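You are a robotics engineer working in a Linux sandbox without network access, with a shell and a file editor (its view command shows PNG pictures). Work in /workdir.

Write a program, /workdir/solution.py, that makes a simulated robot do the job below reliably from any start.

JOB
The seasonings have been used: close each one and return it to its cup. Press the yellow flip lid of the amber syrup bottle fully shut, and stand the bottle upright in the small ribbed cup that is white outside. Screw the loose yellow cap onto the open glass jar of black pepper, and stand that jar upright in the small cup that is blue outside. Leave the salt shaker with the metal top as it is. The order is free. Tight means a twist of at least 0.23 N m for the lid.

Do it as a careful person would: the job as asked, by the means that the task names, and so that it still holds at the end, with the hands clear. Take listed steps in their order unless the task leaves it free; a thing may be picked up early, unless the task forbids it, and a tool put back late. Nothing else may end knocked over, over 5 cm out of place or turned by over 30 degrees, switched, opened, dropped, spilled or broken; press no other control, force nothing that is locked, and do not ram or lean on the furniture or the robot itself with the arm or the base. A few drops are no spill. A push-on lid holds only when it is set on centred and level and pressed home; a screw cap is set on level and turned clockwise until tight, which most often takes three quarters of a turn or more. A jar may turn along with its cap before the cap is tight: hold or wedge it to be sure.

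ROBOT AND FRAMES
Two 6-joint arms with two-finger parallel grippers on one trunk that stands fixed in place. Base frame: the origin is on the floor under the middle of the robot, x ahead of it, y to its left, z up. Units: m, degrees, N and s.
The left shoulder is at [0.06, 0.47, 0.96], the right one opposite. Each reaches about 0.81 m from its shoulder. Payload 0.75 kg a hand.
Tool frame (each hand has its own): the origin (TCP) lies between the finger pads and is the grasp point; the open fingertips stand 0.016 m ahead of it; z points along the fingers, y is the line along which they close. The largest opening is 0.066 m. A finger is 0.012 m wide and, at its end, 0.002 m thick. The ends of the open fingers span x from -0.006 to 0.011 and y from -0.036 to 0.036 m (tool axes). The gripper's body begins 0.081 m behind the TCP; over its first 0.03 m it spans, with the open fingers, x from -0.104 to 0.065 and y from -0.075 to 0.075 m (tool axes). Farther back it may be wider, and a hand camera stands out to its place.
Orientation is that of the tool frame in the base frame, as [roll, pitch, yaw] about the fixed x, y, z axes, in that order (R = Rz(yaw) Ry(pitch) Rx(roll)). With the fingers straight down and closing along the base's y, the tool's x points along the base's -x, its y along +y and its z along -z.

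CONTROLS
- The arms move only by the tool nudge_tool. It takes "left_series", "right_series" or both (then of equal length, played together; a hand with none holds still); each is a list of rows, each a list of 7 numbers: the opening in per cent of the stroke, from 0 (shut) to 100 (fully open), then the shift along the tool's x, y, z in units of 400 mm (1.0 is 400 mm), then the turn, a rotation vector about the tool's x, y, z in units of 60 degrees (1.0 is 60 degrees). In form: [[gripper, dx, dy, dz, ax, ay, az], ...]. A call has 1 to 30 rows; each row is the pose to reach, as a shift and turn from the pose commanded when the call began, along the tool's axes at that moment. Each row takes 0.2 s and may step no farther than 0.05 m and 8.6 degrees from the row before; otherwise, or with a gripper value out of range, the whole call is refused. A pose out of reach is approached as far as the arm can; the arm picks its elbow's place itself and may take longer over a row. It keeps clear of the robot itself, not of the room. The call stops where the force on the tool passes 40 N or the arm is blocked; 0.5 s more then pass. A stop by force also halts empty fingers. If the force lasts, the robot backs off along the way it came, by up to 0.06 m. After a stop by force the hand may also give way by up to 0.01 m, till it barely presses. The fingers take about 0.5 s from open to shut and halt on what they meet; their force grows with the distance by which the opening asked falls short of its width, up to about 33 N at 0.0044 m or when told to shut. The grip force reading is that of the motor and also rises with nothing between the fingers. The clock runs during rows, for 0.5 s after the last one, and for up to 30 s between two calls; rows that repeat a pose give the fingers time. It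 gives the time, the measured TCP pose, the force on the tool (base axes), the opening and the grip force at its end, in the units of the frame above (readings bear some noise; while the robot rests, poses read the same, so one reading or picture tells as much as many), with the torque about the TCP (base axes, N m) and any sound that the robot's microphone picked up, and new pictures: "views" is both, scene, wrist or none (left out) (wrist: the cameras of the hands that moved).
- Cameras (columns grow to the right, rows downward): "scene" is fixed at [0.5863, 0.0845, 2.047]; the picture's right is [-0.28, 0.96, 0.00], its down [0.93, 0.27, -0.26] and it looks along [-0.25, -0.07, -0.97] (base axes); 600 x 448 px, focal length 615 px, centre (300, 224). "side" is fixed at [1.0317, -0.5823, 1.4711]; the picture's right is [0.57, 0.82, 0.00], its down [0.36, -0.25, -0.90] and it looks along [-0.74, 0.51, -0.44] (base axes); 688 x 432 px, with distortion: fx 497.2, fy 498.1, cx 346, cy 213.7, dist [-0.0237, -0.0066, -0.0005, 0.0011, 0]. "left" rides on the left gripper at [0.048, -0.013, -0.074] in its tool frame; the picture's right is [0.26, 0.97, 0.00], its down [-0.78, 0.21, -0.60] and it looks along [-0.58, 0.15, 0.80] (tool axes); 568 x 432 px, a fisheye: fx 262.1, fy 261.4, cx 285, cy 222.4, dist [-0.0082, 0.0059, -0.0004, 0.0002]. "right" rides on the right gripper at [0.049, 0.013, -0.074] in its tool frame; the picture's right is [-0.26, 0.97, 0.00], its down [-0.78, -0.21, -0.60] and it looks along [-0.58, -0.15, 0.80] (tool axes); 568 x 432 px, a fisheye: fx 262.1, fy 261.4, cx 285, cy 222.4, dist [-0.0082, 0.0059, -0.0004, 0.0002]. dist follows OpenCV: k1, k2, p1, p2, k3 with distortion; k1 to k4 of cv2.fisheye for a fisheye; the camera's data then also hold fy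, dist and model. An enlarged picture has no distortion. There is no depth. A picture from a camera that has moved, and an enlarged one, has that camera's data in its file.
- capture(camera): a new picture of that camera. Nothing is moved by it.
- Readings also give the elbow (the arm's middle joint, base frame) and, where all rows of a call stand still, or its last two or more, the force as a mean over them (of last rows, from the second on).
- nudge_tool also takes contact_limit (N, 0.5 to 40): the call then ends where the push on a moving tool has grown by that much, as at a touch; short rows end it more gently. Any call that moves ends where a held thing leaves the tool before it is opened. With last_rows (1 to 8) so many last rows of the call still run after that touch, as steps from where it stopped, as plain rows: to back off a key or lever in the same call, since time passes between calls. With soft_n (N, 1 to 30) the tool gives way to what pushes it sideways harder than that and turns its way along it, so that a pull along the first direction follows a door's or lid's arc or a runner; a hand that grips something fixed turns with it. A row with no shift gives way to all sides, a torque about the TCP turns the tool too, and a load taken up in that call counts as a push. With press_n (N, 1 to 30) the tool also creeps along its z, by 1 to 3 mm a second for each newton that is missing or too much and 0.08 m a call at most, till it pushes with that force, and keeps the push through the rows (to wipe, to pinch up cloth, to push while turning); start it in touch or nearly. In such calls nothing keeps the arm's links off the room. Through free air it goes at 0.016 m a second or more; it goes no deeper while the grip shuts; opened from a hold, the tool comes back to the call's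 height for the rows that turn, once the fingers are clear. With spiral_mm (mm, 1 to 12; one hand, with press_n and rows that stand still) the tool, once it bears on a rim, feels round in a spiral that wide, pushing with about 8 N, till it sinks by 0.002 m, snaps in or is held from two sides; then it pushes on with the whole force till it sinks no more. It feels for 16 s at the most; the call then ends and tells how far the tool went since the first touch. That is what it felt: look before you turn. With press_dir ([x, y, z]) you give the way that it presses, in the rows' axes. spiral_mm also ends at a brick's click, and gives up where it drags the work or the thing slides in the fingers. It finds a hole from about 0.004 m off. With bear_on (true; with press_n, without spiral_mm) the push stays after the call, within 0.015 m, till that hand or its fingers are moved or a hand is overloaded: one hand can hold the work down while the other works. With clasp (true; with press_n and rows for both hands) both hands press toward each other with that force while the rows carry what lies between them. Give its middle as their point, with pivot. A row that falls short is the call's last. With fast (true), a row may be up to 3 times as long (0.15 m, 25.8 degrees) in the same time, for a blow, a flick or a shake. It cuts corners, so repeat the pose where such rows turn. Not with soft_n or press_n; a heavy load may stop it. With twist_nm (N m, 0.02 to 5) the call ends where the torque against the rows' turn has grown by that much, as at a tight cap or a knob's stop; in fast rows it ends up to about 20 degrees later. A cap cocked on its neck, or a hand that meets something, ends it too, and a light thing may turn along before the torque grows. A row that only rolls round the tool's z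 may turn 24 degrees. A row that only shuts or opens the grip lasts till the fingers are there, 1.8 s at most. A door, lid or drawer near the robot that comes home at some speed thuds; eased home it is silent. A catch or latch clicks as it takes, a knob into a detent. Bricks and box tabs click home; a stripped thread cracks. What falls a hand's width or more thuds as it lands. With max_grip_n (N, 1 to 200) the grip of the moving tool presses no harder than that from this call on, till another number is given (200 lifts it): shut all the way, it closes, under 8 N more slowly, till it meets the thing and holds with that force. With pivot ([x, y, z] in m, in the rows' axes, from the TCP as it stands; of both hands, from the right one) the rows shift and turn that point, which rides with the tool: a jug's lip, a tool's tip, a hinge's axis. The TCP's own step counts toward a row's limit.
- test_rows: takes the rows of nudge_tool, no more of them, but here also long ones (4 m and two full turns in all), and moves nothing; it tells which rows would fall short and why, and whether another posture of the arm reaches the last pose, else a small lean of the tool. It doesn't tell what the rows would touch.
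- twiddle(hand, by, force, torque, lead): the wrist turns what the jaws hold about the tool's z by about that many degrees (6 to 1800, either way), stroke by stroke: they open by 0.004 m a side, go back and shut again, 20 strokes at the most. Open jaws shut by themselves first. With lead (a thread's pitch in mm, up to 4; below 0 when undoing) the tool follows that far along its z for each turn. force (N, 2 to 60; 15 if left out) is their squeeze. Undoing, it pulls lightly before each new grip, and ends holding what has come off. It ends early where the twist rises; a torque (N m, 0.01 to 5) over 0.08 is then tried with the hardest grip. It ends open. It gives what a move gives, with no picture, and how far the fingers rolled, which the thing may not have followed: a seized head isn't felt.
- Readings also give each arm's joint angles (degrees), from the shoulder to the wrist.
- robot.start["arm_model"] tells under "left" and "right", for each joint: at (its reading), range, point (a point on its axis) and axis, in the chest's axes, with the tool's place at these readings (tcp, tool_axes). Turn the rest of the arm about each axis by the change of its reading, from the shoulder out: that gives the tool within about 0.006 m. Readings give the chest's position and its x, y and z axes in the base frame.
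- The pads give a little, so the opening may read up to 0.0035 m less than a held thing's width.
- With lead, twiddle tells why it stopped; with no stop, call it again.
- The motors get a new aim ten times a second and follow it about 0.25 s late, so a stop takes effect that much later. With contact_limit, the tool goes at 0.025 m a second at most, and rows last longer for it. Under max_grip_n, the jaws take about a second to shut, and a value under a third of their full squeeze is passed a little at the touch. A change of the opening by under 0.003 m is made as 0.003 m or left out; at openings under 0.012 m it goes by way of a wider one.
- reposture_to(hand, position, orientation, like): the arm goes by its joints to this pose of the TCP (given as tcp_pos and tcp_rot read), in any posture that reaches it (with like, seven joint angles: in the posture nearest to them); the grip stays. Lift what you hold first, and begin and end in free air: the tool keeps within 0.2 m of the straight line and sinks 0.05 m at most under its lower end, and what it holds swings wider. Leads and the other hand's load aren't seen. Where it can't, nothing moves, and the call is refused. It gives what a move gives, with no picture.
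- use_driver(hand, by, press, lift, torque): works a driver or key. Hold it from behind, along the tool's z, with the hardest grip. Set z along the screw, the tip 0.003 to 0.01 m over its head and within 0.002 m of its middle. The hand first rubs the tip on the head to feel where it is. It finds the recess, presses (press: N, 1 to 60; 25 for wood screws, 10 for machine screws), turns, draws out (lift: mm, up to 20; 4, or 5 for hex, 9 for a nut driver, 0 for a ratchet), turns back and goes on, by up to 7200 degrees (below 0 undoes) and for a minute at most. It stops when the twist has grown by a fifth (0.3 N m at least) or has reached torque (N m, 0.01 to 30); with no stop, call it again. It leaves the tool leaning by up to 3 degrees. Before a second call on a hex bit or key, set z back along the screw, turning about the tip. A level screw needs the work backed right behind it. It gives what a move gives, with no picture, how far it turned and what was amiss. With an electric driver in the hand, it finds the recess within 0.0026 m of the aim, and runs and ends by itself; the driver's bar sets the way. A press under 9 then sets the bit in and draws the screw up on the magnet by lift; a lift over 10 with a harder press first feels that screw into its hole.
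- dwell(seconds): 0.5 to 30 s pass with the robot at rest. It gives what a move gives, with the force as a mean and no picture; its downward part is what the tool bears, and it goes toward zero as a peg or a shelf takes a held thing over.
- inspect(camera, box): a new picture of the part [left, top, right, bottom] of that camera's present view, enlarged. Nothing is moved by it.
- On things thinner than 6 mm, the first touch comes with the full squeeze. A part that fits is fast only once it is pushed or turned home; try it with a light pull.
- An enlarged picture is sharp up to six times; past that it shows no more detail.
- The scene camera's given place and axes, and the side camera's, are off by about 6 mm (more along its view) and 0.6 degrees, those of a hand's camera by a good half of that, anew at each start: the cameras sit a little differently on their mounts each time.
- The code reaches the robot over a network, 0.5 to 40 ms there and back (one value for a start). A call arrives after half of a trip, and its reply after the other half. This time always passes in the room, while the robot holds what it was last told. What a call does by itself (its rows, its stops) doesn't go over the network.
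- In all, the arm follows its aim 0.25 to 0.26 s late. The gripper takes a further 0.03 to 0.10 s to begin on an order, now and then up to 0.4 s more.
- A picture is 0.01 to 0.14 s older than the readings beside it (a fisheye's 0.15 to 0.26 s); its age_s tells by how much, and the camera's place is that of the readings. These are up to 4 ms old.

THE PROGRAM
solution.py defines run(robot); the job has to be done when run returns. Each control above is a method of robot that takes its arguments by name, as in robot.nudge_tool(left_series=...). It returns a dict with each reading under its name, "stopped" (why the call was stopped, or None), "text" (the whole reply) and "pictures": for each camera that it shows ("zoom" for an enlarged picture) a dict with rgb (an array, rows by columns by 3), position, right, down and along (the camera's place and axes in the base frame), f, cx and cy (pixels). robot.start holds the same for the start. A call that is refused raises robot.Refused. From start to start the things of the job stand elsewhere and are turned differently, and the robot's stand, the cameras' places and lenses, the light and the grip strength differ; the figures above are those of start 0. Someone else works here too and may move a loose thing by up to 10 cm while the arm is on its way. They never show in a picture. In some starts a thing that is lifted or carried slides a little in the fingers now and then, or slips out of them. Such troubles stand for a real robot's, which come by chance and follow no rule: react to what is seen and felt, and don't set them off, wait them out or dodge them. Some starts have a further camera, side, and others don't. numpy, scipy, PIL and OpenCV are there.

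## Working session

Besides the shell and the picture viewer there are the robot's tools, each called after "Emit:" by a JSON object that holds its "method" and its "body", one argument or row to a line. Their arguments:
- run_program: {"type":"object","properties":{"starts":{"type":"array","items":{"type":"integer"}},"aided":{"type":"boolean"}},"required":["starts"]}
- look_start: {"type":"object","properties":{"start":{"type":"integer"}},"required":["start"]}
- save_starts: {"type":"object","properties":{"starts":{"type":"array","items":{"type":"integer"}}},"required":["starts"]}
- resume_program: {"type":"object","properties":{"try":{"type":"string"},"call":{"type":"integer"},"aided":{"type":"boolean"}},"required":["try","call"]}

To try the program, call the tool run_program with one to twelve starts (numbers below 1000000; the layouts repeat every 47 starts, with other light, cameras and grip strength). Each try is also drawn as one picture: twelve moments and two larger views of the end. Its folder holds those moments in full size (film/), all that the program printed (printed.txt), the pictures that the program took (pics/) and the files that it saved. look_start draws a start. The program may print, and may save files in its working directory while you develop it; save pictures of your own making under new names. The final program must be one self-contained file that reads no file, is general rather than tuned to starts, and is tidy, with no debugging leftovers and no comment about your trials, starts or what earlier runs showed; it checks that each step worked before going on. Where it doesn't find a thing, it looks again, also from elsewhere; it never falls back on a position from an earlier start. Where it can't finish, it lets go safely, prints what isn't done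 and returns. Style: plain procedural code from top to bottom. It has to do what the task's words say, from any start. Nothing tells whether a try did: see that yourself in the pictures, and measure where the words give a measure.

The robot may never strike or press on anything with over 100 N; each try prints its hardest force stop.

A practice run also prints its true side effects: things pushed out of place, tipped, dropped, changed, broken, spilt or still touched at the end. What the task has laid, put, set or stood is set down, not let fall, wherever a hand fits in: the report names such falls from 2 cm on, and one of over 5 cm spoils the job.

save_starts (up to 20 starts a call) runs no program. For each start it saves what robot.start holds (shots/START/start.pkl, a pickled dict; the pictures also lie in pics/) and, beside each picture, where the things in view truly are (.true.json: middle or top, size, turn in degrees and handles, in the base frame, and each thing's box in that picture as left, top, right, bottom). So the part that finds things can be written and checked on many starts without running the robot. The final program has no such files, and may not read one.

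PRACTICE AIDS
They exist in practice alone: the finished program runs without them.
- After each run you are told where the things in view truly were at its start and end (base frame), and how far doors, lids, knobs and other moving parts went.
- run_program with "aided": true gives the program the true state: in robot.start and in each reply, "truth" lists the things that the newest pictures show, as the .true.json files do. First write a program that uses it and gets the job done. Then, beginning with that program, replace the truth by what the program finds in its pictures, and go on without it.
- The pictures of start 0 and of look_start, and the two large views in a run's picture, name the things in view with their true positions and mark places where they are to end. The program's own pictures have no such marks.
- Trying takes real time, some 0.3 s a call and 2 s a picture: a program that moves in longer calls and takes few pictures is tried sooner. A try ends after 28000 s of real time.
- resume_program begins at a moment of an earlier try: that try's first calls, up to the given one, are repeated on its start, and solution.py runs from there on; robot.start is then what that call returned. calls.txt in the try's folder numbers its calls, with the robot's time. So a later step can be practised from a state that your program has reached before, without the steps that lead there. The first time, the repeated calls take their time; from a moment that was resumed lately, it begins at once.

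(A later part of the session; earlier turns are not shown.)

View /workdir/dev/a.png

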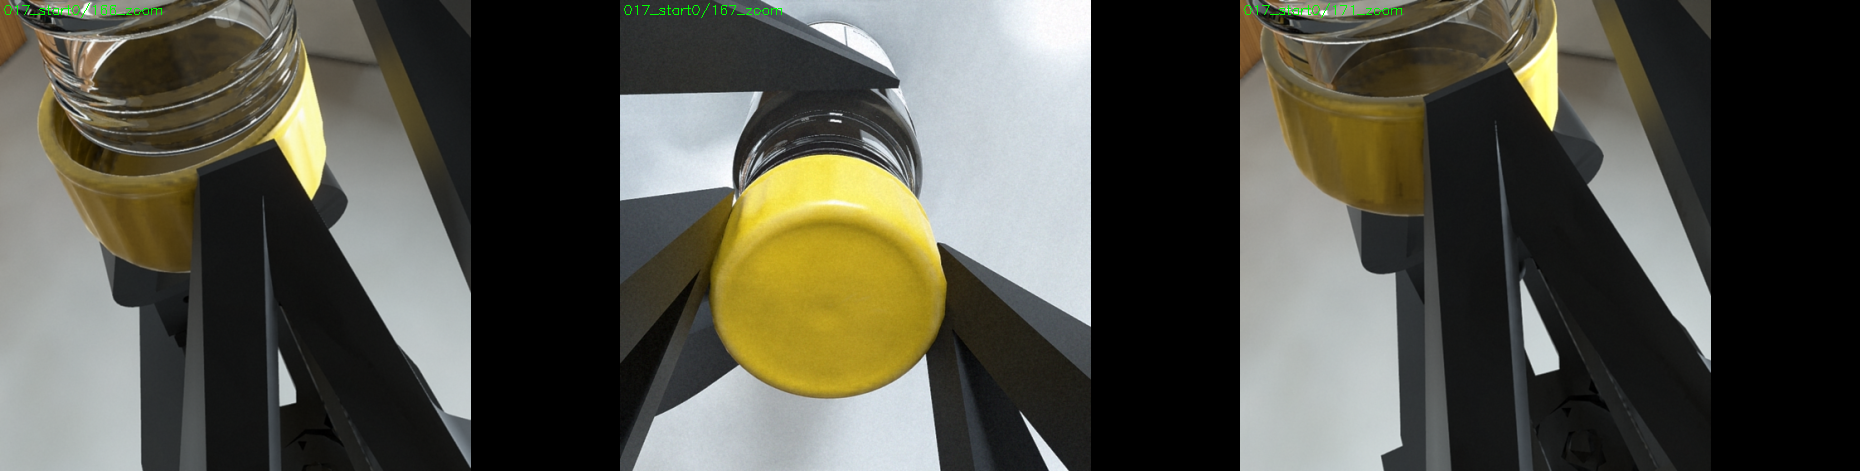

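```bash
cd /workdir; ls; ls runs; wc -l src/*.py dev/*.py; cat src/a_model.py
```

```text
dev
pics
runs
shots
solution.py
src
start0
004_start0
005_start0
006_start0
006_start37
006_start5
007_start0
007_start24
007_start47
007_start6
008_start0
008_start12
008_start16
008_start3
008_start31
008_start6
009_start0
009_start31
010_start0
011_start1
012_start0
013_start0
014_start0
015_start0
016_start0
017_start0
   269 src/a_model.py
   389 src/b_vision.py
   259 src/c_motion.py
    46 src/d_task.py
    58 src/e_lid.py
   112 src/f_carry.py
    10 dev/exp.py
    16 dev/expo.py
    65 dev/fing.py
   105 dev/fit0.py
    20 dev/fv.py
    70 dev/harness.py
    10 dev/hy.py
    43 dev/kin0.py
    59 dev/lib0.py
    60 dev/lib1.py
    12 dev/mo.py
    11 dev/mont.py
    29 dev/off.py
    19 dev/ov.py
    22 dev/rect.py
    19 dev/rep.py
  1133 dev/sol.py
    18 dev/summ.py
    20 dev/t1.py
    19 dev/t10.py
    21 dev/t11.py
    21 dev/t12.py
    14 dev/t13.py
    10 dev/t2.py
    15 dev/t3.py
    20 dev/t4.py
    42 dev/t5.py
    31 dev/t6.py
    15 dev/t7.py
     9 dev/t8.py
     7 dev/t9.py
  3098 total
"""Shut the syrup bottle, cap the pepper jar, and stand each in its cup.

One Kalman filter holds the poses of the things together with the errors of the arms and cameras;
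it is fed with the outlines of the things in every picture. The arms are steered in the true poses
that the filter gives, and every step is checked in a picture or by feel before the next begins.
"""
import cv2
import numpy as np
from scipy.spatial.transform import Rotation

DEG = np.pi / 180
UP = np.array([0.0, 0.0, 1.0])
SIDE = {'left': 1, 'right': -1}
OTHER = {'left': 'right', 'right': 'left'}
COUNTER = 0.915
STROKE = 0.066

world = {}


# ---------------------------------------------------------------- geometry

def turn(axis, angle):
    """Rotation about the x, y or z axis (0, 1, 2)."""
    matrix = np.eye(3)
    i, j = (axis + 1) % 3, (axis + 2) % 3
    matrix[i, i] = matrix[j, j] = np.cos(angle)
    matrix[j, i] = np.sin(angle)
    matrix[i, j] = -matrix[j, i]
    return matrix


def frame(position=(0, 0, 0), rotation=None):
    pose = np.eye(4)
    pose[:3, 3] = position
    if rotation is not None:
        pose[:3, :3] = rotation
    return pose


def twist(vector):
    """The pose given by a shift and a rotation vector."""
    return frame(vector[:3], cv2.Rodrigues(np.array(vector[3:], float))[0])


def untwist(pose):
    return np.r_[pose[:3, 3], Rotation.from_matrix(pose[:3, :3]).as_rotvec()]


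def inverse(pose):
    return frame(-pose[:3, :3].T @ pose[:3, 3], pose[:3, :3].T)


def apply(pose, points):
    return np.asarray(points) @ pose[:3, :3].T + pose[:3, 3]


def shifted(pose, shift):
    return frame(pose[:3, 3] + shift, pose[:3, :3])


def unit(vectors):
    return vectors / (np.linalg.norm(vectors, axis=-1, keepdims=True) + 1e-12)


def wrap(angle):
    return (angle + np.pi) % (2 * np.pi) - np.pi


def ramp(value, zero, one):
    return np.clip((value - zero) / (one - zero), 0, 1)


# ---------------------------------------------------------------- shapes

def rings(*sections, centre=(0, 0)):
    """Points of a convex solid from sections (height, radius[, other radius, squareness]) in mm."""
    angle = np.arange(40) * np.pi / 20
    round_ = np.c_[np.cos(angle), np.sin(angle)]
    points = []
    for height, radius, *rest in sections:
        other, squareness = rest or (radius, 2)
        flat = np.sign(round_) * abs(round_) ** (2 / squareness) * (radius, other) + centre
        points.append(np.c_[flat, np.full(len(flat), height)])
    return np.vstack(points) / 1000


def finger(sign, opening, sections):
    """Points of a finger piece in the tool's frame from sections (z, x from, x to, y from, y to) in mm."""
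    corners = np.array([(x, sign * y, z) for z, *span in sections for x in span[:2] for y in span[2:]]) / 1000
    return corners + (0, sign * opening / 2, 0)


FINGER = ((16.8, -1.7, 8.2, 0.1, 1.6), (-30, -17.1, 18.5, 3.9, 3.9), (-30, -14, 17.5, 22.4, 22.4))
FINGER_ROOT = ((-22, -17, 22, 2, 22), (-36, -25, 32, 0, 32), (-62, -27, 28, 0, 42))
CUP = [rings((0, 41.4), (3, 42.8), (38, 44), (43, 44.8), (45, 44.5), (46, 43)), rings((44.8, 40.8))]
HINGE = np.array([0, 0.019, 0.167])

# The convex parts of each thing; a single ring is the inner edge of a mouth.
PARTS = {
    'bottle': [rings((0, 32, 19, 2.6), (5, 36, 23, 2.6), (100, 36, 23, 2.6), (109, 34, 22, 2.6), (152, 15.3)),
               rings((153, 19), (165, 19))],
    'lid': [rings((0, 19), (8, 19), (9.5, 17.5), centre=(0, -19.5))],
    'blue cup': CUP,
    'cap': [rings((0, 19.2), (16, 19.1), (17.8, 17.9))],
    'jar': [rings((0.5, 19.3), (3, 21), (70, 21), (78, 18)), rings((80, 17), (99.7, 17))],
    'white cup': CUP,
    'shaker': [rings((0, 19), (4, 21), (62, 17.5), (76, 16.3), (84, 11), (88, 3))],
}

# Points of each thing that show a colour, with the shares of that colour that count for nothing and in full.
LOOKS = {
    'bottle': [('amber', rings((10, 24, 13, 2), (95, 24, 13, 2), (125, 14))[::8], 0.35, 0.75)],
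    'lid': [('yellow', rings((5, 11), centre=(0, -19.5))[::4], 0.3, 0.8)],
    'blue cup': [('blue', rings((30, 44))[::2], 0.05, 0.22)],
    'cap': [('yellow', rings((10, 12))[::4], 0.4, 0.85)],
    'jar': [('dark', rings((62, 10), (68, 6))[::5], 0.25, 0.7)],
    'white cup': [('white', rings((30, 43))[::2], 0.6, 0.9)],
    'shaker': [('white', rings((15, 10), (35, 9))[::5], 0.4, 0.8), ('dark', rings((78, 4), (76, 9))[::5], 0.0, 0.2)],
}
# The score from which a thing counts as seen, and how far its outline may be off its model (mm).
CONVINCING = {'bottle': 0.4, 'lid': 0.35, 'cap': 0.5, 'blue cup': 0.45, 'white cup': 0.4, 'jar': 0.28, 'shaker': 0.28}
ROUGHNESS = {'bottle': 0.8, 'lid': 0.5, 'cap': 0.25, 'blue cup': 0.4, 'white cup': 0.4, 'jar': 0.7, 'shaker': 1.0}


# ---------------------------------------------------------------- arms

SIGNS = {hand: np.array([-side, 1, 1, -side, 1, -side]) for hand, side in SIDE.items()}
UPPER_ARM = np.array([0.06, 0, 0.3])
FOREARM, WRIST = 0.3, 0.2
LIMITS = np.array([[-170, -100, 16, -170, -101, -172], [170, 67, 174, 170, 122, 172]]) * DEG


def shoulder(hand):
    return np.array([0.06, 0.47 * SIDE[hand], 0.96])


def forward(hand, joints):
    """The tool's pose at these six joint angles."""
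    waist = turn(2, joints[0])
    forearm = waist @ turn(1, joints[1] + joints[2])
    tool = forearm @ turn(2, joints[3]) @ turn(1, joints[4]) @ turn(2, joints[5])
    wrist = shoulder(hand) + waist @ turn(1, joints[1]) @ UPPER_ARM + FOREARM * forearm[:, 2]
    return frame(wrist + WRIST * tool[:, 2], tool)


def backward(hand, pose, near=np.zeros(6)):
    """The joint angles for a tool pose, with the wrist nearest to the given ones; None out of reach."""
    wrist = pose[:3, 3] - WRIST * pose[:3, 2] - shoulder(hand)
    upper, offset = np.linalg.norm(UPPER_ARM), np.arctan2(UPPER_ARM[0], UPPER_ARM[2])
    cosine = (wrist @ wrist - upper ** 2 - FOREARM ** 2) / (2 * upper * FOREARM)
    if abs(cosine) > 1:
        return None
    elbow = np.arccos(cosine)
    lean = np.arctan2(np.hypot(*wrist[:2]), wrist[2]) - np.arctan2(FOREARM * np.sin(elbow), upper + FOREARM * cosine)
    waist = np.arctan2(wrist[1], wrist[0])
    rest = (turn(2, waist) @ turn(1, lean + elbow)).T @ pose[:3, :3]
    roll = near[3] + wrap(2 * (np.arctan2(rest[1, 2], rest[0, 2]) - near[3])) / 2
    rest = turn(2, -roll) @ rest
    spin = near[5] + wrap(np.arctan2(rest[1, 0], rest[1, 1]) - near[5])
    return np.array([waist, lean - offset, elbow + offset, roll, np.arctan2(rest[0, 2], rest[2, 2]), spin])


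def read_pose(reading, hand):
    return frame(reading[hand + '_tcp_pos'], Rotation.from_euler('xyz', reading[hand + '_tcp_rot'], degrees=True).as_matrix())


def read_joints(reading, hand):
    return np.delete(reading[hand + '_joint angles'], 2) * DEG * SIGNS[hand]


def hand_balls():
    """Balls (x, y, z, radius, share of the opening in y) that cover a hand, in its tool frame."""
    finger = [(0, 3, 11, 6), (0, 6, 0, 10), (0, 9, -14, 15), (-9, 14, -34, 19), (12, 14, -34, 19), (0, 22, -56, 27)]
    body = [(0, -52, -80, 27), (0, -18, -80, 27), (0, 18, -80, 27), (0, 52, -80, 27), (48, -8, -76, 18), (48, 8, -76, 18),
            (-82, 0, -110, 30), (-45, 0, -112, 24), (-12, 0, -115, 36), (-8, 0, -155, 38), (0, 0, -200, 40)]
    balls = [(x, sign * y, z, r, sign * 500) for x, y, z, r in finger for sign in (1, -1)]
    return np.array(balls + [(*ball, 0) for ball in body]) / 1000


HAND_BALLS = hand_balls()


def arm_balls(hand, joints, opening):
    """Centres and radii of balls that cover the hand and its arm at these true joint angles."""
    tool = forward(hand, joints)
    centres = apply(tool, HAND_BALLS[:, :3] + np.outer(HAND_BALLS[:, 4] * opening, (0, 1, 0)))
    elbow = shoulder(hand) + turn(2, joints[0]) @ turn(1, joints[1]) @ UPPER_ARM
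    links = np.r_[np.linspace(centres[-1], elbow, 7)[1:], np.linspace(elbow, shoulder(hand), 5)[1:]]
    return np.r_[centres, links], np.r_[HAND_BALLS[:, 3], np.full(len(links), 0.042)]


# ---------------------------------------------------------------- the filter's state

def spread(metres, degrees):
    return np.r_[np.broadcast_to(metres, 3), np.broadcast_to(degrees, 3) * DEG]


# Blocks of six numbers each: the errors of cameras and arms, and the poses of the things.
ERRORS = {
    'scene': spread((0.007, 0.007, 0.014), 0.8), 'shot': spread(0.0006, 0.12),
    'left': spread(0.003, 0.35), 'left joints': np.array([1.5, 1.2, 1.2, 3.5, 2.5, 3.5]) * DEG, 'left foot': spread(0.007, 0.1),
    'right': spread(0.003, 0.35), 'right joints': np.array([1.5, 1.2, 1.2, 3.5, 2.5, 3.5]) * DEG, 'right foot': spread(0.007, 0.1),
}
BLOCK = {name: slice(6 * i, 6 * i + 6) for i, name in enumerate([*ERRORS, *PARTS])}


def begin(robot):
    start = robot.start
    world.update(robot=robot, reading=start, things={}, mount={}, x=np.zeros(6 * len(BLOCK)), P=np.eye(6 * len(BLOCK)),
                 grip={hand: 100 for hand in SIDE}, slack={hand: -LAG for hand in SIDE})
    for name, sigma in ERRORS.items():
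        reset_block(name, sigma)
    for hand in SIDE:
        world['mount'][hand] = inverse(read_pose(start, hand)) @ camera_frame(start['pictures'][hand])


def reset_block(name, sigma):
    block = BLOCK[name]
    world['x'][block] = 0
    world['P'][block, :] = 0
    world['P'][:, block] = 0
    world['P'][block, block] = np.diag(np.square(sigma) + 1e-12)


def loosen(name, sigma):
    world['P'][BLOCK[name], BLOCK[name]] += np.diag(np.square(sigma))


def constrain(residual, sigma):
    """Update the filter with the knowledge that a function of its state is zero, give or take sigma."""
    x, covariance = world['x'], world['P']
    error = residual(x)
    rows = np.array([residual(x + 1e-6 * axis) - error for axis in np.eye(len(x))]).T / 1e-6
    gain = covariance @ rows.T @ np.linalg.inv(rows @ covariance @ rows.T + np.diag(np.square(sigma)))
    world['x'], world['P'] = x - gain @ error, covariance - gain @ rows @ covariance


def put_thing(name, pose, sigma, parent=None):
    """Enter a thing at a pose: in the room, or relative to the hand or thing that carries it."""
    world['things'][name] = {'base': pose, 'parent': parent}
    reset_block(name, sigma)


def arm_state(hand):
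    reading = world['reading']
    return read_pose(reading, hand), read_joints(reading, hand), reading[hand + '_gripper_width']


def pose_of(name, x=None, arms=None):
    """The true pose of a thing or of a hand's tool."""
    x = world['x'] if x is None else x
    if name in SIDE:
        pose, joints, _ = arms[name] if arms else arm_state(name)
        foot = frame(shoulder(name)) @ twist(x[BLOCK[name + ' foot']]) @ frame(-shoulder(name))
        return foot @ forward(name, joints + x[BLOCK[name + ' joints']]) @ inverse(forward(name, joints)) @ pose
    thing = world['things'][name]
    pose = thing['base'] @ twist(x[BLOCK[name]])
    return pose_of(thing['parent'], x, arms) @ pose if thing['parent'] else pose


def place_of(name):
    return pose_of(name)[:3, 3]


def lineage(name):
    """The thing and all that carry it."""
    parent = world['things'][name]['parent'] if name in world['things'] else None
    return [name] + (lineage(parent) if parent else [])
```

```bash
cd /workdir; cat src/b_vision.py
```

```text
# ---------------------------------------------------------------- pictures

def camera_frame(picture):
    axes = np.c_[picture['right'], picture['down'], picture['along']]
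    return frame(picture['position'], Rotation.from_matrix(axes).as_matrix())


def camera_pose(view, x):
    name = view['camera']
    given = pose_of(name, x, view['arms']) @ twist(x[BLOCK['shot']]) @ world['mount'][name] if name in SIDE else view['frame']
    return given @ twist(x[BLOCK[name]])


def pixels(view, points):
    """Where points given in the camera's axes fall in the picture."""
    k = view.get('dist')
    if view.get('model') == 'fisheye':
        off = np.hypot(points[..., 0], points[..., 1]) + 1e-9
        angle = np.arctan2(off, points[..., 2])
        square = np.minimum(angle * angle, 3)
        scale = angle * (1 + square * (k[0] + square * (k[1] + square * (k[2] + square * k[3])))) / off
        u, v = points[..., 0] * scale, points[..., 1] * scale
    else:
        depth = np.maximum(points[..., 2], 1e-3)
        u, v = points[..., 0] / depth, points[..., 1] / depth
        if k is not None:
            square = np.minimum(u * u + v * v, 2)
            scale = 1 + square * (k[0] + square * (k[1] + square * k[4]))
            u, v = (u * scale + 2 * k[2] * u * v + k[3] * (square + 2 * u * u),
                    v * scale + 2 * k[3] * u * v + k[2] * (square + 2 * v * v))
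    return np.stack([view['cx'] + view['f'] * u, view['cy'] + view.get('fy', view['f']) * v], -1)


def make_view(camera, picture):
    """A picture with its edges, its colours and the arms' state when it was taken."""
    view = dict(picture, camera=camera, frame=camera_frame(picture), arms={hand: arm_state(hand) for hand in SIDE})
    if camera in SIDE and picture.get('model') == 'fisheye':
        view['arms'][camera] = (view['frame'] @ inverse(world['mount'][camera]), *view['arms'][camera][1:])
    image = cv2.GaussianBlur(picture['rgb'].astype(np.float32) / 255, (0, 0), 0.7)
    grey = image[::4, ::4].reshape(-1, 3)
    grey = grey[grey.min(1) >= 0.75 * grey.max(1)]
    white = np.median(grey[grey.sum(1) >= np.percentile(grey.sum(1), 75)], axis=0) + 1e-3
    image = np.clip(image / white * 0.85, 0, 1).astype(np.float32)
    lab = cv2.cvtColor(image, cv2.COLOR_RGB2Lab) * np.float32([0.8, 1.2, 1.2])
    view['slopes'] = cv2.Sobel(lab, cv2.CV_32F, 1, 0) / 8, cv2.Sobel(lab, cv2.CV_32F, 0, 1) / 8
    xx, xy, yy = (np.einsum('ijk,ijk->ij', view['slopes'][a], view['slopes'][b]) for a, b in ((0, 0), (0, 1), (1, 1)))
    strength = np.sqrt(np.hypot(xx - yy, 2 * xy))
    strength = strength ** 2 / (strength ** 2 + 1.0 ** 2)
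    direction = np.arctan2(2 * xy, xx - yy)
    layers = [strength * ramp(np.cos(direction - k * np.pi / 8), 0.6, 0.95) for k in range(16)]
    view['edges'] = np.stack([cv2.GaussianBlur(layer.astype(np.float32), (0, 0), 0.8) for layer in layers])
    hue, saturation, value = cv2.split(cv2.cvtColor(image, cv2.COLOR_RGB2HSV))
    strong = ramp(saturation, 0.2, 0.45) * ramp(value, 0.15, 0.3) * ramp(hue, 75, 65)
    view['amber'], view['yellow'] = strong * ramp(hue, 18, 26), strong * ramp(hue, 35, 41)
    view['blue'] = cv2.dilate(ramp(abs(hue - 222), 35, 22) * ramp(saturation, 0.1, 0.28) * ramp(value, 0.1, 0.2), np.ones((3, 3)))
    view['dark'] = ramp(value, 0.6, 0.35) * (1 - view['blue'] * ramp(saturation, 0.3, 0.5))
    view['white'] = ramp(value, 0.3, 0.5) * ramp(saturation, 0.35, 0.2) * (1 - view['blue'])
    view['rim'] = np.ones(value.shape, bool)
    rows, columns = np.indices(value.shape)
    inner = (slice(3, -3), slice(3, -3))
    view['rim'][inner] = (np.hypot(columns - view['cx'], rows - view['cy']) > 1.1 * view['f'])[inner] & (view.get('model') == 'fisheye')
    return view


def sample(image, places, *layer):
    column = np.clip(np.rint(places[..., 0]).astype(np.int32), 0, image.shape[-1] - 1)
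    row = np.clip(np.rint(places[..., 1]).astype(np.int32), 0, image.shape[-2] - 1)
    return image[(*layer, row, column)]


def outline(view, points, count=None):
    """Points spread along the outline of a convex solid that is given in the camera's axes."""
    axis = unit(points.mean(0))
    across = unit(np.cross(axis, (0.6, 0.8, 0.01)))
    flat = points @ np.c_[across, np.cross(axis, across)] / np.maximum(points @ axis, 1e-3)[:, None]
    hull = cv2.convexHull(np.float32(flat * 1000), returnPoints=False)[:, 0]
    hull = np.r_[hull, hull[0]]
    length = np.r_[0, np.cumsum(np.linalg.norm(np.diff(flat[hull], axis=0), axis=1))]
    count = count or int(np.clip(length[-1] * view['f'] / 3, 24, 120))
    stops = (np.arange(count) + 0.5) * length[-1] / count
    return np.stack([np.interp(stops, length, points[hull, i]) for i in range(3)], 1)


def normals_of(places):
    along = unit(np.roll(places, -1, 0) - np.roll(places, 1, 0))
    normals = np.c_[along[:, 1], -along[:, 0]]
    return normals * np.sign(np.sum(normals * (places - places.mean(0))))


def cover(view, depth, points, margin):
    """Enter a solid, given in the camera's axes, into a map of the nearest distances."""
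    if unit(points)[:, 2].max() > 0.3 and unit(points.mean(0))[2] > 0:
        mask = np.zeros(depth.shape, np.uint8)
        border = np.int32(np.clip(np.rint(pixels(view, outline(view, points, 60))), -9999, 9999))
        cv2.fillPoly(mask, [border], 1)
        cv2.polylines(mask, [border], True, 1, margin)
        np.minimum(depth, np.linalg.norm(points.mean(0)) - 0.01, out=depth, where=mask > 0)


def robot_depth(view, x):
    """How far from the camera the robot hides what lies behind it, pixel by pixel."""
    depth = np.where(view['rim'], 0, 9).astype(np.float32)
    to_camera = inverse(camera_pose(view, x))
    for hand, (_, joints, opening) in view['arms'].items():
        tool = to_camera @ pose_of(hand, x, view['arms'])
        for sign in (1, -1):
            for sections in (FINGER, FINGER_ROOT):
                cover(view, depth, apply(tool, finger(sign, opening, sections)), 7)
        if hand != view['camera']:
            centres, radii = arm_balls(hand, joints + x[BLOCK[hand + ' joints']], opening)
            centres = apply(to_camera, centres)
            for centre, place, radius in list(zip(centres, pixels(view, centres), radii))[10:]:
                distance = np.linalg.norm(centre)
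                if centre[2] > 0.3 * distance:
                    mask = cv2.circle(np.zeros(depth.shape, np.uint8), np.int32(place), int(view['f'] * radius / distance + 3), 1, -1)
                    np.minimum(depth, distance - radius, out=depth, where=mask > 0)
    return depth


def hiding(view, x, name):
    """The nearest distances of all that may hide this thing, or this hand's fingers."""
    depth = np.where(view['rim'], 0, 9).astype(np.float32) if name in SIDE else view['robot'].copy()
    for other in world['things']:
        if other != name and (name, other) != ('bottle', 'lid') or other == 'lid' != name:
            for points in solids_of(view, x, other):
                cover(view, depth, points, 3)
    return depth


# ---------------------------------------------------------------- matching outlines

def relative(view, x, name):
    return inverse(camera_pose(view, x)) @ pose_of(name, x, view['arms'])


def solids_of(view, x, name):
    pose = relative(view, x, name)
    return [apply(pose, points) for points in PARTS[name]]


def sensitivity(view, x, name):
    """How a thing shifts and turns in the camera's axes with each number of the state."""
    blocks = {view['camera'], 'shot'}
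    for link in lineage(name) + [view['camera']] * (view['camera'] in SIDE):
        blocks |= {link + ' joints', link + ' foot'} if link in SIDE else {link}
    undo = inverse(relative(view, x, name))
    change = np.zeros((6, len(x)))
    for block in blocks:
        for i in range(BLOCK[block].start, BLOCK[block].stop):
            moved = x.copy()
            moved[i] += 1e-6
            step = relative(view, moved, name) @ undo
            change[:, i] = np.r_[step[:3, 3], step[2, 1], step[0, 2], step[1, 0]] / 1e-6
    return change


def solid_marks(view, solids, count=None):
    """The outline points of solids that the others leave free, their normals in the picture, and their solids."""
    borders = [outline(view, points, count) for points in solids]
    places = [pixels(view, border) for border in borders]
    whole = [i for i, points in enumerate(solids) if len(points) != 40]
    marks = []
    for i, (border, place) in enumerate(zip(borders, places)):
        keep = np.ones(len(border), bool)
        for j in whole:
            if j != i and i in whole and np.linalg.norm(solids[j].mean(0)) < np.linalg.norm(solids[i].mean(0)) + 0.01:
                polygon = np.float32(places[j])
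                keep &= np.array([cv2.pointPolygonTest(polygon, point, True) < -1.5 for point in place.tolist()])
        marks.append((border[keep], normals_of(place)[keep], np.full(keep.sum(), i)))
    return [np.concatenate(column) for column in zip(*marks)]


def marks_of(view, x, name):
    """The marks of a thing, or of the tips of a hand's fingers."""
    if name in PARTS:
        return solid_marks(view, solids_of(view, x, name))
    pose = relative(view, x, name)
    marks = solid_marks(view, [apply(pose, finger(sign, view['arms'][name][2], FINGER)) for sign in (1, -1)], 160)
    keep = apply(inverse(pose), marks[0])[:, 2] > -0.008
    return [column[keep] for column in marks]


def pixel_slopes(view, points):
    """How points move in the picture as they shift and turn in the camera's axes: N x 2 x 6."""
    here = pixels(view, points)
    steps = [points + 1e-6 * axis for axis in np.eye(3)] + [points + 1e-6 * np.cross(axis, points) for axis in np.eye(3)]
    return np.stack([(pixels(view, step) - here) / 1e-6 for step in steps], 2)


def match(view, looks, pose, marks, depth, slopes, steps):
    """For each step along the slopes: how well the picture shows the marks there, and the share that is in sight."""
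    points, normals, _ = marks
    distances = np.linalg.norm(points, axis=1)
    moves = (np.float32(steps) @ np.float32(slopes.reshape(-1, steps.shape[1]).T)).reshape(len(steps), -1, 2)
    moved = np.float32(pixels(view, points)) + moves
    seen = (sample(depth, moved) > distances) & (points[:, 2] > 0.1 * distances)
    layer = np.rint(np.arctan2(normals[:, 1], normals[:, 0]) * 16 / np.pi).astype(int) % 16
    score = (sample(view['edges'], moved, layer) * seen).sum(1) / np.maximum(seen.sum(1), 0.4 * len(points))
    for colour, probes, low, high in looks:
        probes = apply(pose, probes)
        moved = np.float32(pixels(view, probes)) + moves.mean(1, keepdims=True)
        free = sample(depth, moved) > np.linalg.norm(probes, axis=1)
        score = score * ramp(((sample(view[colour], moved) * free).sum(1) + (low + high) / 2) / (free.sum(1) + 1), low, high)
    return score, seen.mean(1)


def search(view, name, x, covariance):
    """Seek a thing as far off as the filter allows: its score, its share in sight, and the filter with it found."""
    marks = marks_of(view, x, name)
    depth = hiding(view, x, name)
    if len(marks[0]) < 12 or unit(marks[0])[:, 2].mean() < 0.35:
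        return 0, 0, x, covariance
    change = sensitivity(view, x, name)
    values, vectors = np.linalg.eigh(covariance)
    root = vectors * np.sqrt(np.maximum(values, 0))
    slopes = pixel_slopes(view, marks[0])
    across = np.einsum('na,nak->nk', marks[1], slopes) @ change @ root / np.sqrt(len(slopes))
    sizes, modes = np.linalg.svd(across, full_matrices=False)[1:]
    modes = root @ modes[:4].T
    slopes = slopes @ change @ modes
    looks, pose = () if lineage(name)[-1] in SIDE else LOOKS[name], relative(view, x, name)
    in_sight = match(view, looks, pose, marks, depth, slopes, np.zeros((1, 4)))[1][0]
    if in_sight < 0.25:
        return 0, in_sight, x, covariance
    centre, spans = np.zeros(4), np.minimum(3.5 * sizes[:4], 80)
    for limits in ((40, 40, 1, 0), (5, 5, 5, 2), (2, 2, 2, 2)):
        counts = np.minimum(np.ceil(spans / 1.0 - 0.3), limits).astype(int)
        pitch = spans / np.maximum(counts, 1) * (counts > 0)
        steps = centre + np.stack(np.meshgrid(*[np.arange(-n, n + 1) for n in counts]), -1).reshape(-1, 4) * pitch / sizes[:4]
        scores, shares = match(view, looks, pose, marks, depth, slopes, steps)
        best = np.argmax(scores * np.exp(-0.012 * np.sum(steps ** 2, 1)))
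        centre = steps[best]
        spans = np.where(counts > 0, pitch * np.where(counts > 2, 2.0, 1.0), spans)
    known = sizes[:4] ** 2 / (sizes[:4] ** 2 + 0.7 ** 2)
    return scores[best], min(in_sight, shares[best]), x + modes @ centre, covariance - modes * known @ modes.T


def edge_offsets(view, places, normals):
    """The strength of edges across the outline at small offsets from it, peaks only."""
    offsets = np.arange(-4, 4.01, 0.25)
    probe = np.float32(places[:, None] + offsets[:, None] * normals[:, None])
    u, v = (cv2.remap(slope, probe[..., 0], probe[..., 1], cv2.INTER_CUBIC) for slope in view['slopes'])
    nu, nv = normals[:, 0, None, None], normals[:, 1, None, None]
    strength = np.maximum(np.linalg.norm(u * nu + v * nv, axis=2) - np.linalg.norm(u * nv - v * nu, axis=2), 0)
    strength[:, 1:-1] *= (strength[:, 1:-1] >= strength[:, :-2]) & (strength[:, 1:-1] > strength[:, 2:])
    strength[:, [0, -1]] = 0
    return offsets, strength ** 2 / (strength ** 2 + 1.5 ** 2) * strength ** 0.3


def refine(view, names, x):
    """Update the filter with the outlines of these things, beginning at the state x."""
    changes = {name: sensitivity(view, x, name) for name in names}
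    depths = {name: hiding(view, x, name) for name in names}
    for width in (1.8, 1.3, 1.0, 0.8, 0.8):
        information, pull = np.zeros_like(world['P']), np.zeros_like(x)
        for name in names:
            points, normals, _ = marks_of(view, x, name)
            places, distances = pixels(view, points), np.linalg.norm(points, axis=1)
            scale = view['f'] / distances.mean() / 1000
            offsets, strength = edge_offsets(view, places, normals)
            strength *= np.exp(-0.5 * (offsets / (width * max(1, 0.5 * scale))) ** 2) * (sample(depths[name], places) > distances)[:, None]
            total = strength.sum(1)
            blur = np.hypot(0.4, ROUGHNESS.get(name, 0.1) * scale)
            weights = np.diag(total / (total + 0.3) * 24 / len(points) / (1.5 * blur) ** 2)
            angles = np.arctan2(normals[:, 1], normals[:, 0])
            shared = blur * np.c_[0.8 * np.ones(len(points)), 0.5 * normals, 0.7 * np.cos(2 * angles), 0.7 * np.sin(2 * angles)]
            weighted = weights @ shared
            weights -= weighted @ np.linalg.solve(np.eye(5) + shared.T @ weighted, weighted.T)
            rows = np.einsum('na,nak->nk', normals, pixel_slopes(view, points)) @ changes[name]
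            information += rows.T @ weights @ rows
            pull += rows.T @ weights @ ((strength @ offsets) / (total + 1e-9))
            view.setdefault('marks', {})[name] = (places, normals, points, (strength @ offsets) / (total + 1e-9), total / (total + 0.3))
        covariance = np.linalg.solve(np.eye(len(x)) + world['P'] @ information, world['P'])
        x = world['x'] + covariance @ (pull + information @ (x - world['x']))
    world['x'], world['P'] = x, (covariance + covariance.T) / 2


def scan(view, name, solids, depth, spot, span):
    """The best score and pose of solids that stand on the bare counter near a spot."""
    to_camera = inverse(camera_pose(view, world['x']))
    middle = apply(to_camera @ spot, solids[0].mean(0))
    if unit(middle)[2] < 0.45 or not 0.09 < np.linalg.norm(middle) < 0.003 * view['f'] or sample(view['rim'], pixels(view, middle)):
        return 0, spot
    marks = solid_marks(view, [apply(to_camera @ spot, points) for points in solids], 36)
    slopes = pixel_slopes(view, marks[0])[:, :, :3] @ to_camera[:3, :2]
    counts = np.minimum(np.ceil(span * np.linalg.norm(slopes.mean(0), axis=0) / 1.3), 12).astype(int)
    steps = np.stack(np.meshgrid(*[np.linspace(-span, span, 2 * n + 1) for n in counts]), -1).reshape(-1, 2)
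    ground = ('white', rings((0, 1000 * BULK[name][0][0] + 10))[::3], 0.15, 0.35)
    scores, shares = match(view, LOOKS[name] + [ground], to_camera @ spot, marks, depth, slopes, steps)
    scores *= ramp(shares, 0.3, 0.7)
    return scores.max(), shifted(spot, (*steps[scores.argmax()], 0))


def lid_pose(opening):
    return frame(HINGE, turn(0, -opening))


def candidates(view, name, around):
    """The likeliest poses of a thing on the counter, all over it or around a place."""
    depth = hiding(view, world['x'], name)
    spots = [frame((x, y, COUNTER)) for x in np.arange(0.26, 0.75, 0.04) for y in np.arange(-0.68, 0.7, 0.04)
             if around is None or np.hypot(x - around[0], y - around[1]) < 0.15]
    shapes = [[points @ turn(2, yaw) for points in PARTS[name]] for yaw in np.arange(3 if name == 'bottle' else 1) * 60 * DEG]
    hits = sorted((scan(view, name, solids, depth, spot, 0.02) for spot in spots for solids in shapes), key=lambda hit: -hit[0])
    taken = [(place_of(other)[:2], 0.75 * (BULK[name][0][0] + BULK[other][0][0])) for other in world['things']
             if other in BULK and name not in lineage(other) and other not in view['missed']]
    poses = []
    for score, pose in hits:
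        if score > 0.4 * CONVINCING[name] and len(poses) < 2 and all(np.linalg.norm(pose[:2, 3] - place) > gap for place, gap in taken):
            taken.append((pose[:2, 3], 0.03))
            if name == 'bottle':
                lid = apply(world['things']['lid']['base'] if 'lid' in world['things'] else lid_pose(80 * DEG), PARTS['lid'][0])
                turned = [pose @ frame(rotation=turn(2, yaw)) for yaw in np.arange(36) * 10 * DEG]
                pose = max((scan(view, name, PARTS[name] + [lid], depth, spot, 0.008) for spot in turned), key=lambda hit: hit[0])[1]
            poses.append(pose)
    return poses


def stand(name, pose, doubt=0.008):
    """Enter a thing as standing on the counter at about this pose."""
    put_thing(name, pose, spread((doubt, doubt, 0.0002), (0.1, 0.1, 1000 * doubt if name == 'bottle' else 0)))


def detect(views, name, around=None):
    """Seek a thing in these pictures and enter it where they agree that it is; tell whether they do."""
    before = dict(world['things']), world['x'].copy(), world['P'].copy()
    best = 0.06, None, None
    for view, pose in [(view, pose) for view in views for pose in candidates(view, name, around)]:
        stand(name, pose)
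        results = [search(each, name, world['x'], world['P']) for each in views]
        votes = sum((score - CONVINCING[name] - 0.05) * ramp(share, 0.45, 0.85) for score, share, _, _ in results)
        views[-1]['notes'].append(f'?{name}@{pose[0, 3]:.2f},{pose[1, 3]:.2f} ' + ','.join(f'{r[0]:.2f}/{r[1]:.1f}' for r in results if r[1] > 0.25))
        if votes > best[0]:
            best = votes, view, pose
    world['things'], world['x'], world['P'] = before
    _, view, pose = best
    if view is None:
        return False
    stand(name, pose)
    x = search(view, name, world['x'], world['P'])[2]
    loosen(name, spread((0.1, 0.1, 0), 0))
    if name == 'bottle' and 'lid' not in world['things']:
        put_thing('lid', lid_pose(80 * DEG), spread(0.0002, (4, 0.1, 0.1)), 'bottle')
    refine(view, [name] + ['lid'] * (name == 'bottle'), x)
    return True


def track(view, names):
    """Seek the things one after the other; give the scores of those found, those missed, and the state."""
    x, covariance, found, missed = world['x'], world['P'], {}, []
    notes = []
    for name in names:
        score, share, *filtered = search(view, name, x, covariance)
        if share > 0.25:
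            notes.append(f'{name} {score:.2f}/{share:.1f}')
        if score > CONVINCING.get(name, 0.5):
            found[name] = score * share
            x, covariance = filtered
        elif share > 0.6:
            missed.append(name)
    return found, missed, x, notes


def observe(view):
    """Update the filter with the known things in a picture."""
    reset_block('shot', ERRORS['shot'])
    view['robot'] = robot_depth(view, world['x'])
    names, tries = [name for name in PARTS if name in world['things']], []
    for first in range(max(len(names), 1)):
        tries.append(track(view, [view['camera']] * (view['camera'] in SIDE) + names[first:] + names[:first]))
        if not tries[-1][1]:
            break
    view['found'], view['missed'], x, view['notes'] = max(tries, key=lambda result: sum(result[0].values()))
    refine(view, list(view['found']), x)
    view['robot'] = robot_depth(view, world['x'])
    return view


def recalibrate(views):
    """Begin the filter afresh from where it stands, and feed it all these pictures."""
    for name in world['things']:
        if name != 'lid':
            stand(name, frame((*place_of(name)[:2], COUNTER), turn(2, untwist(pose_of(name))[5])))
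    for name, sigma in ERRORS.items():
        reset_block(name, sigma)
    for view in views:
        observe(view)
```

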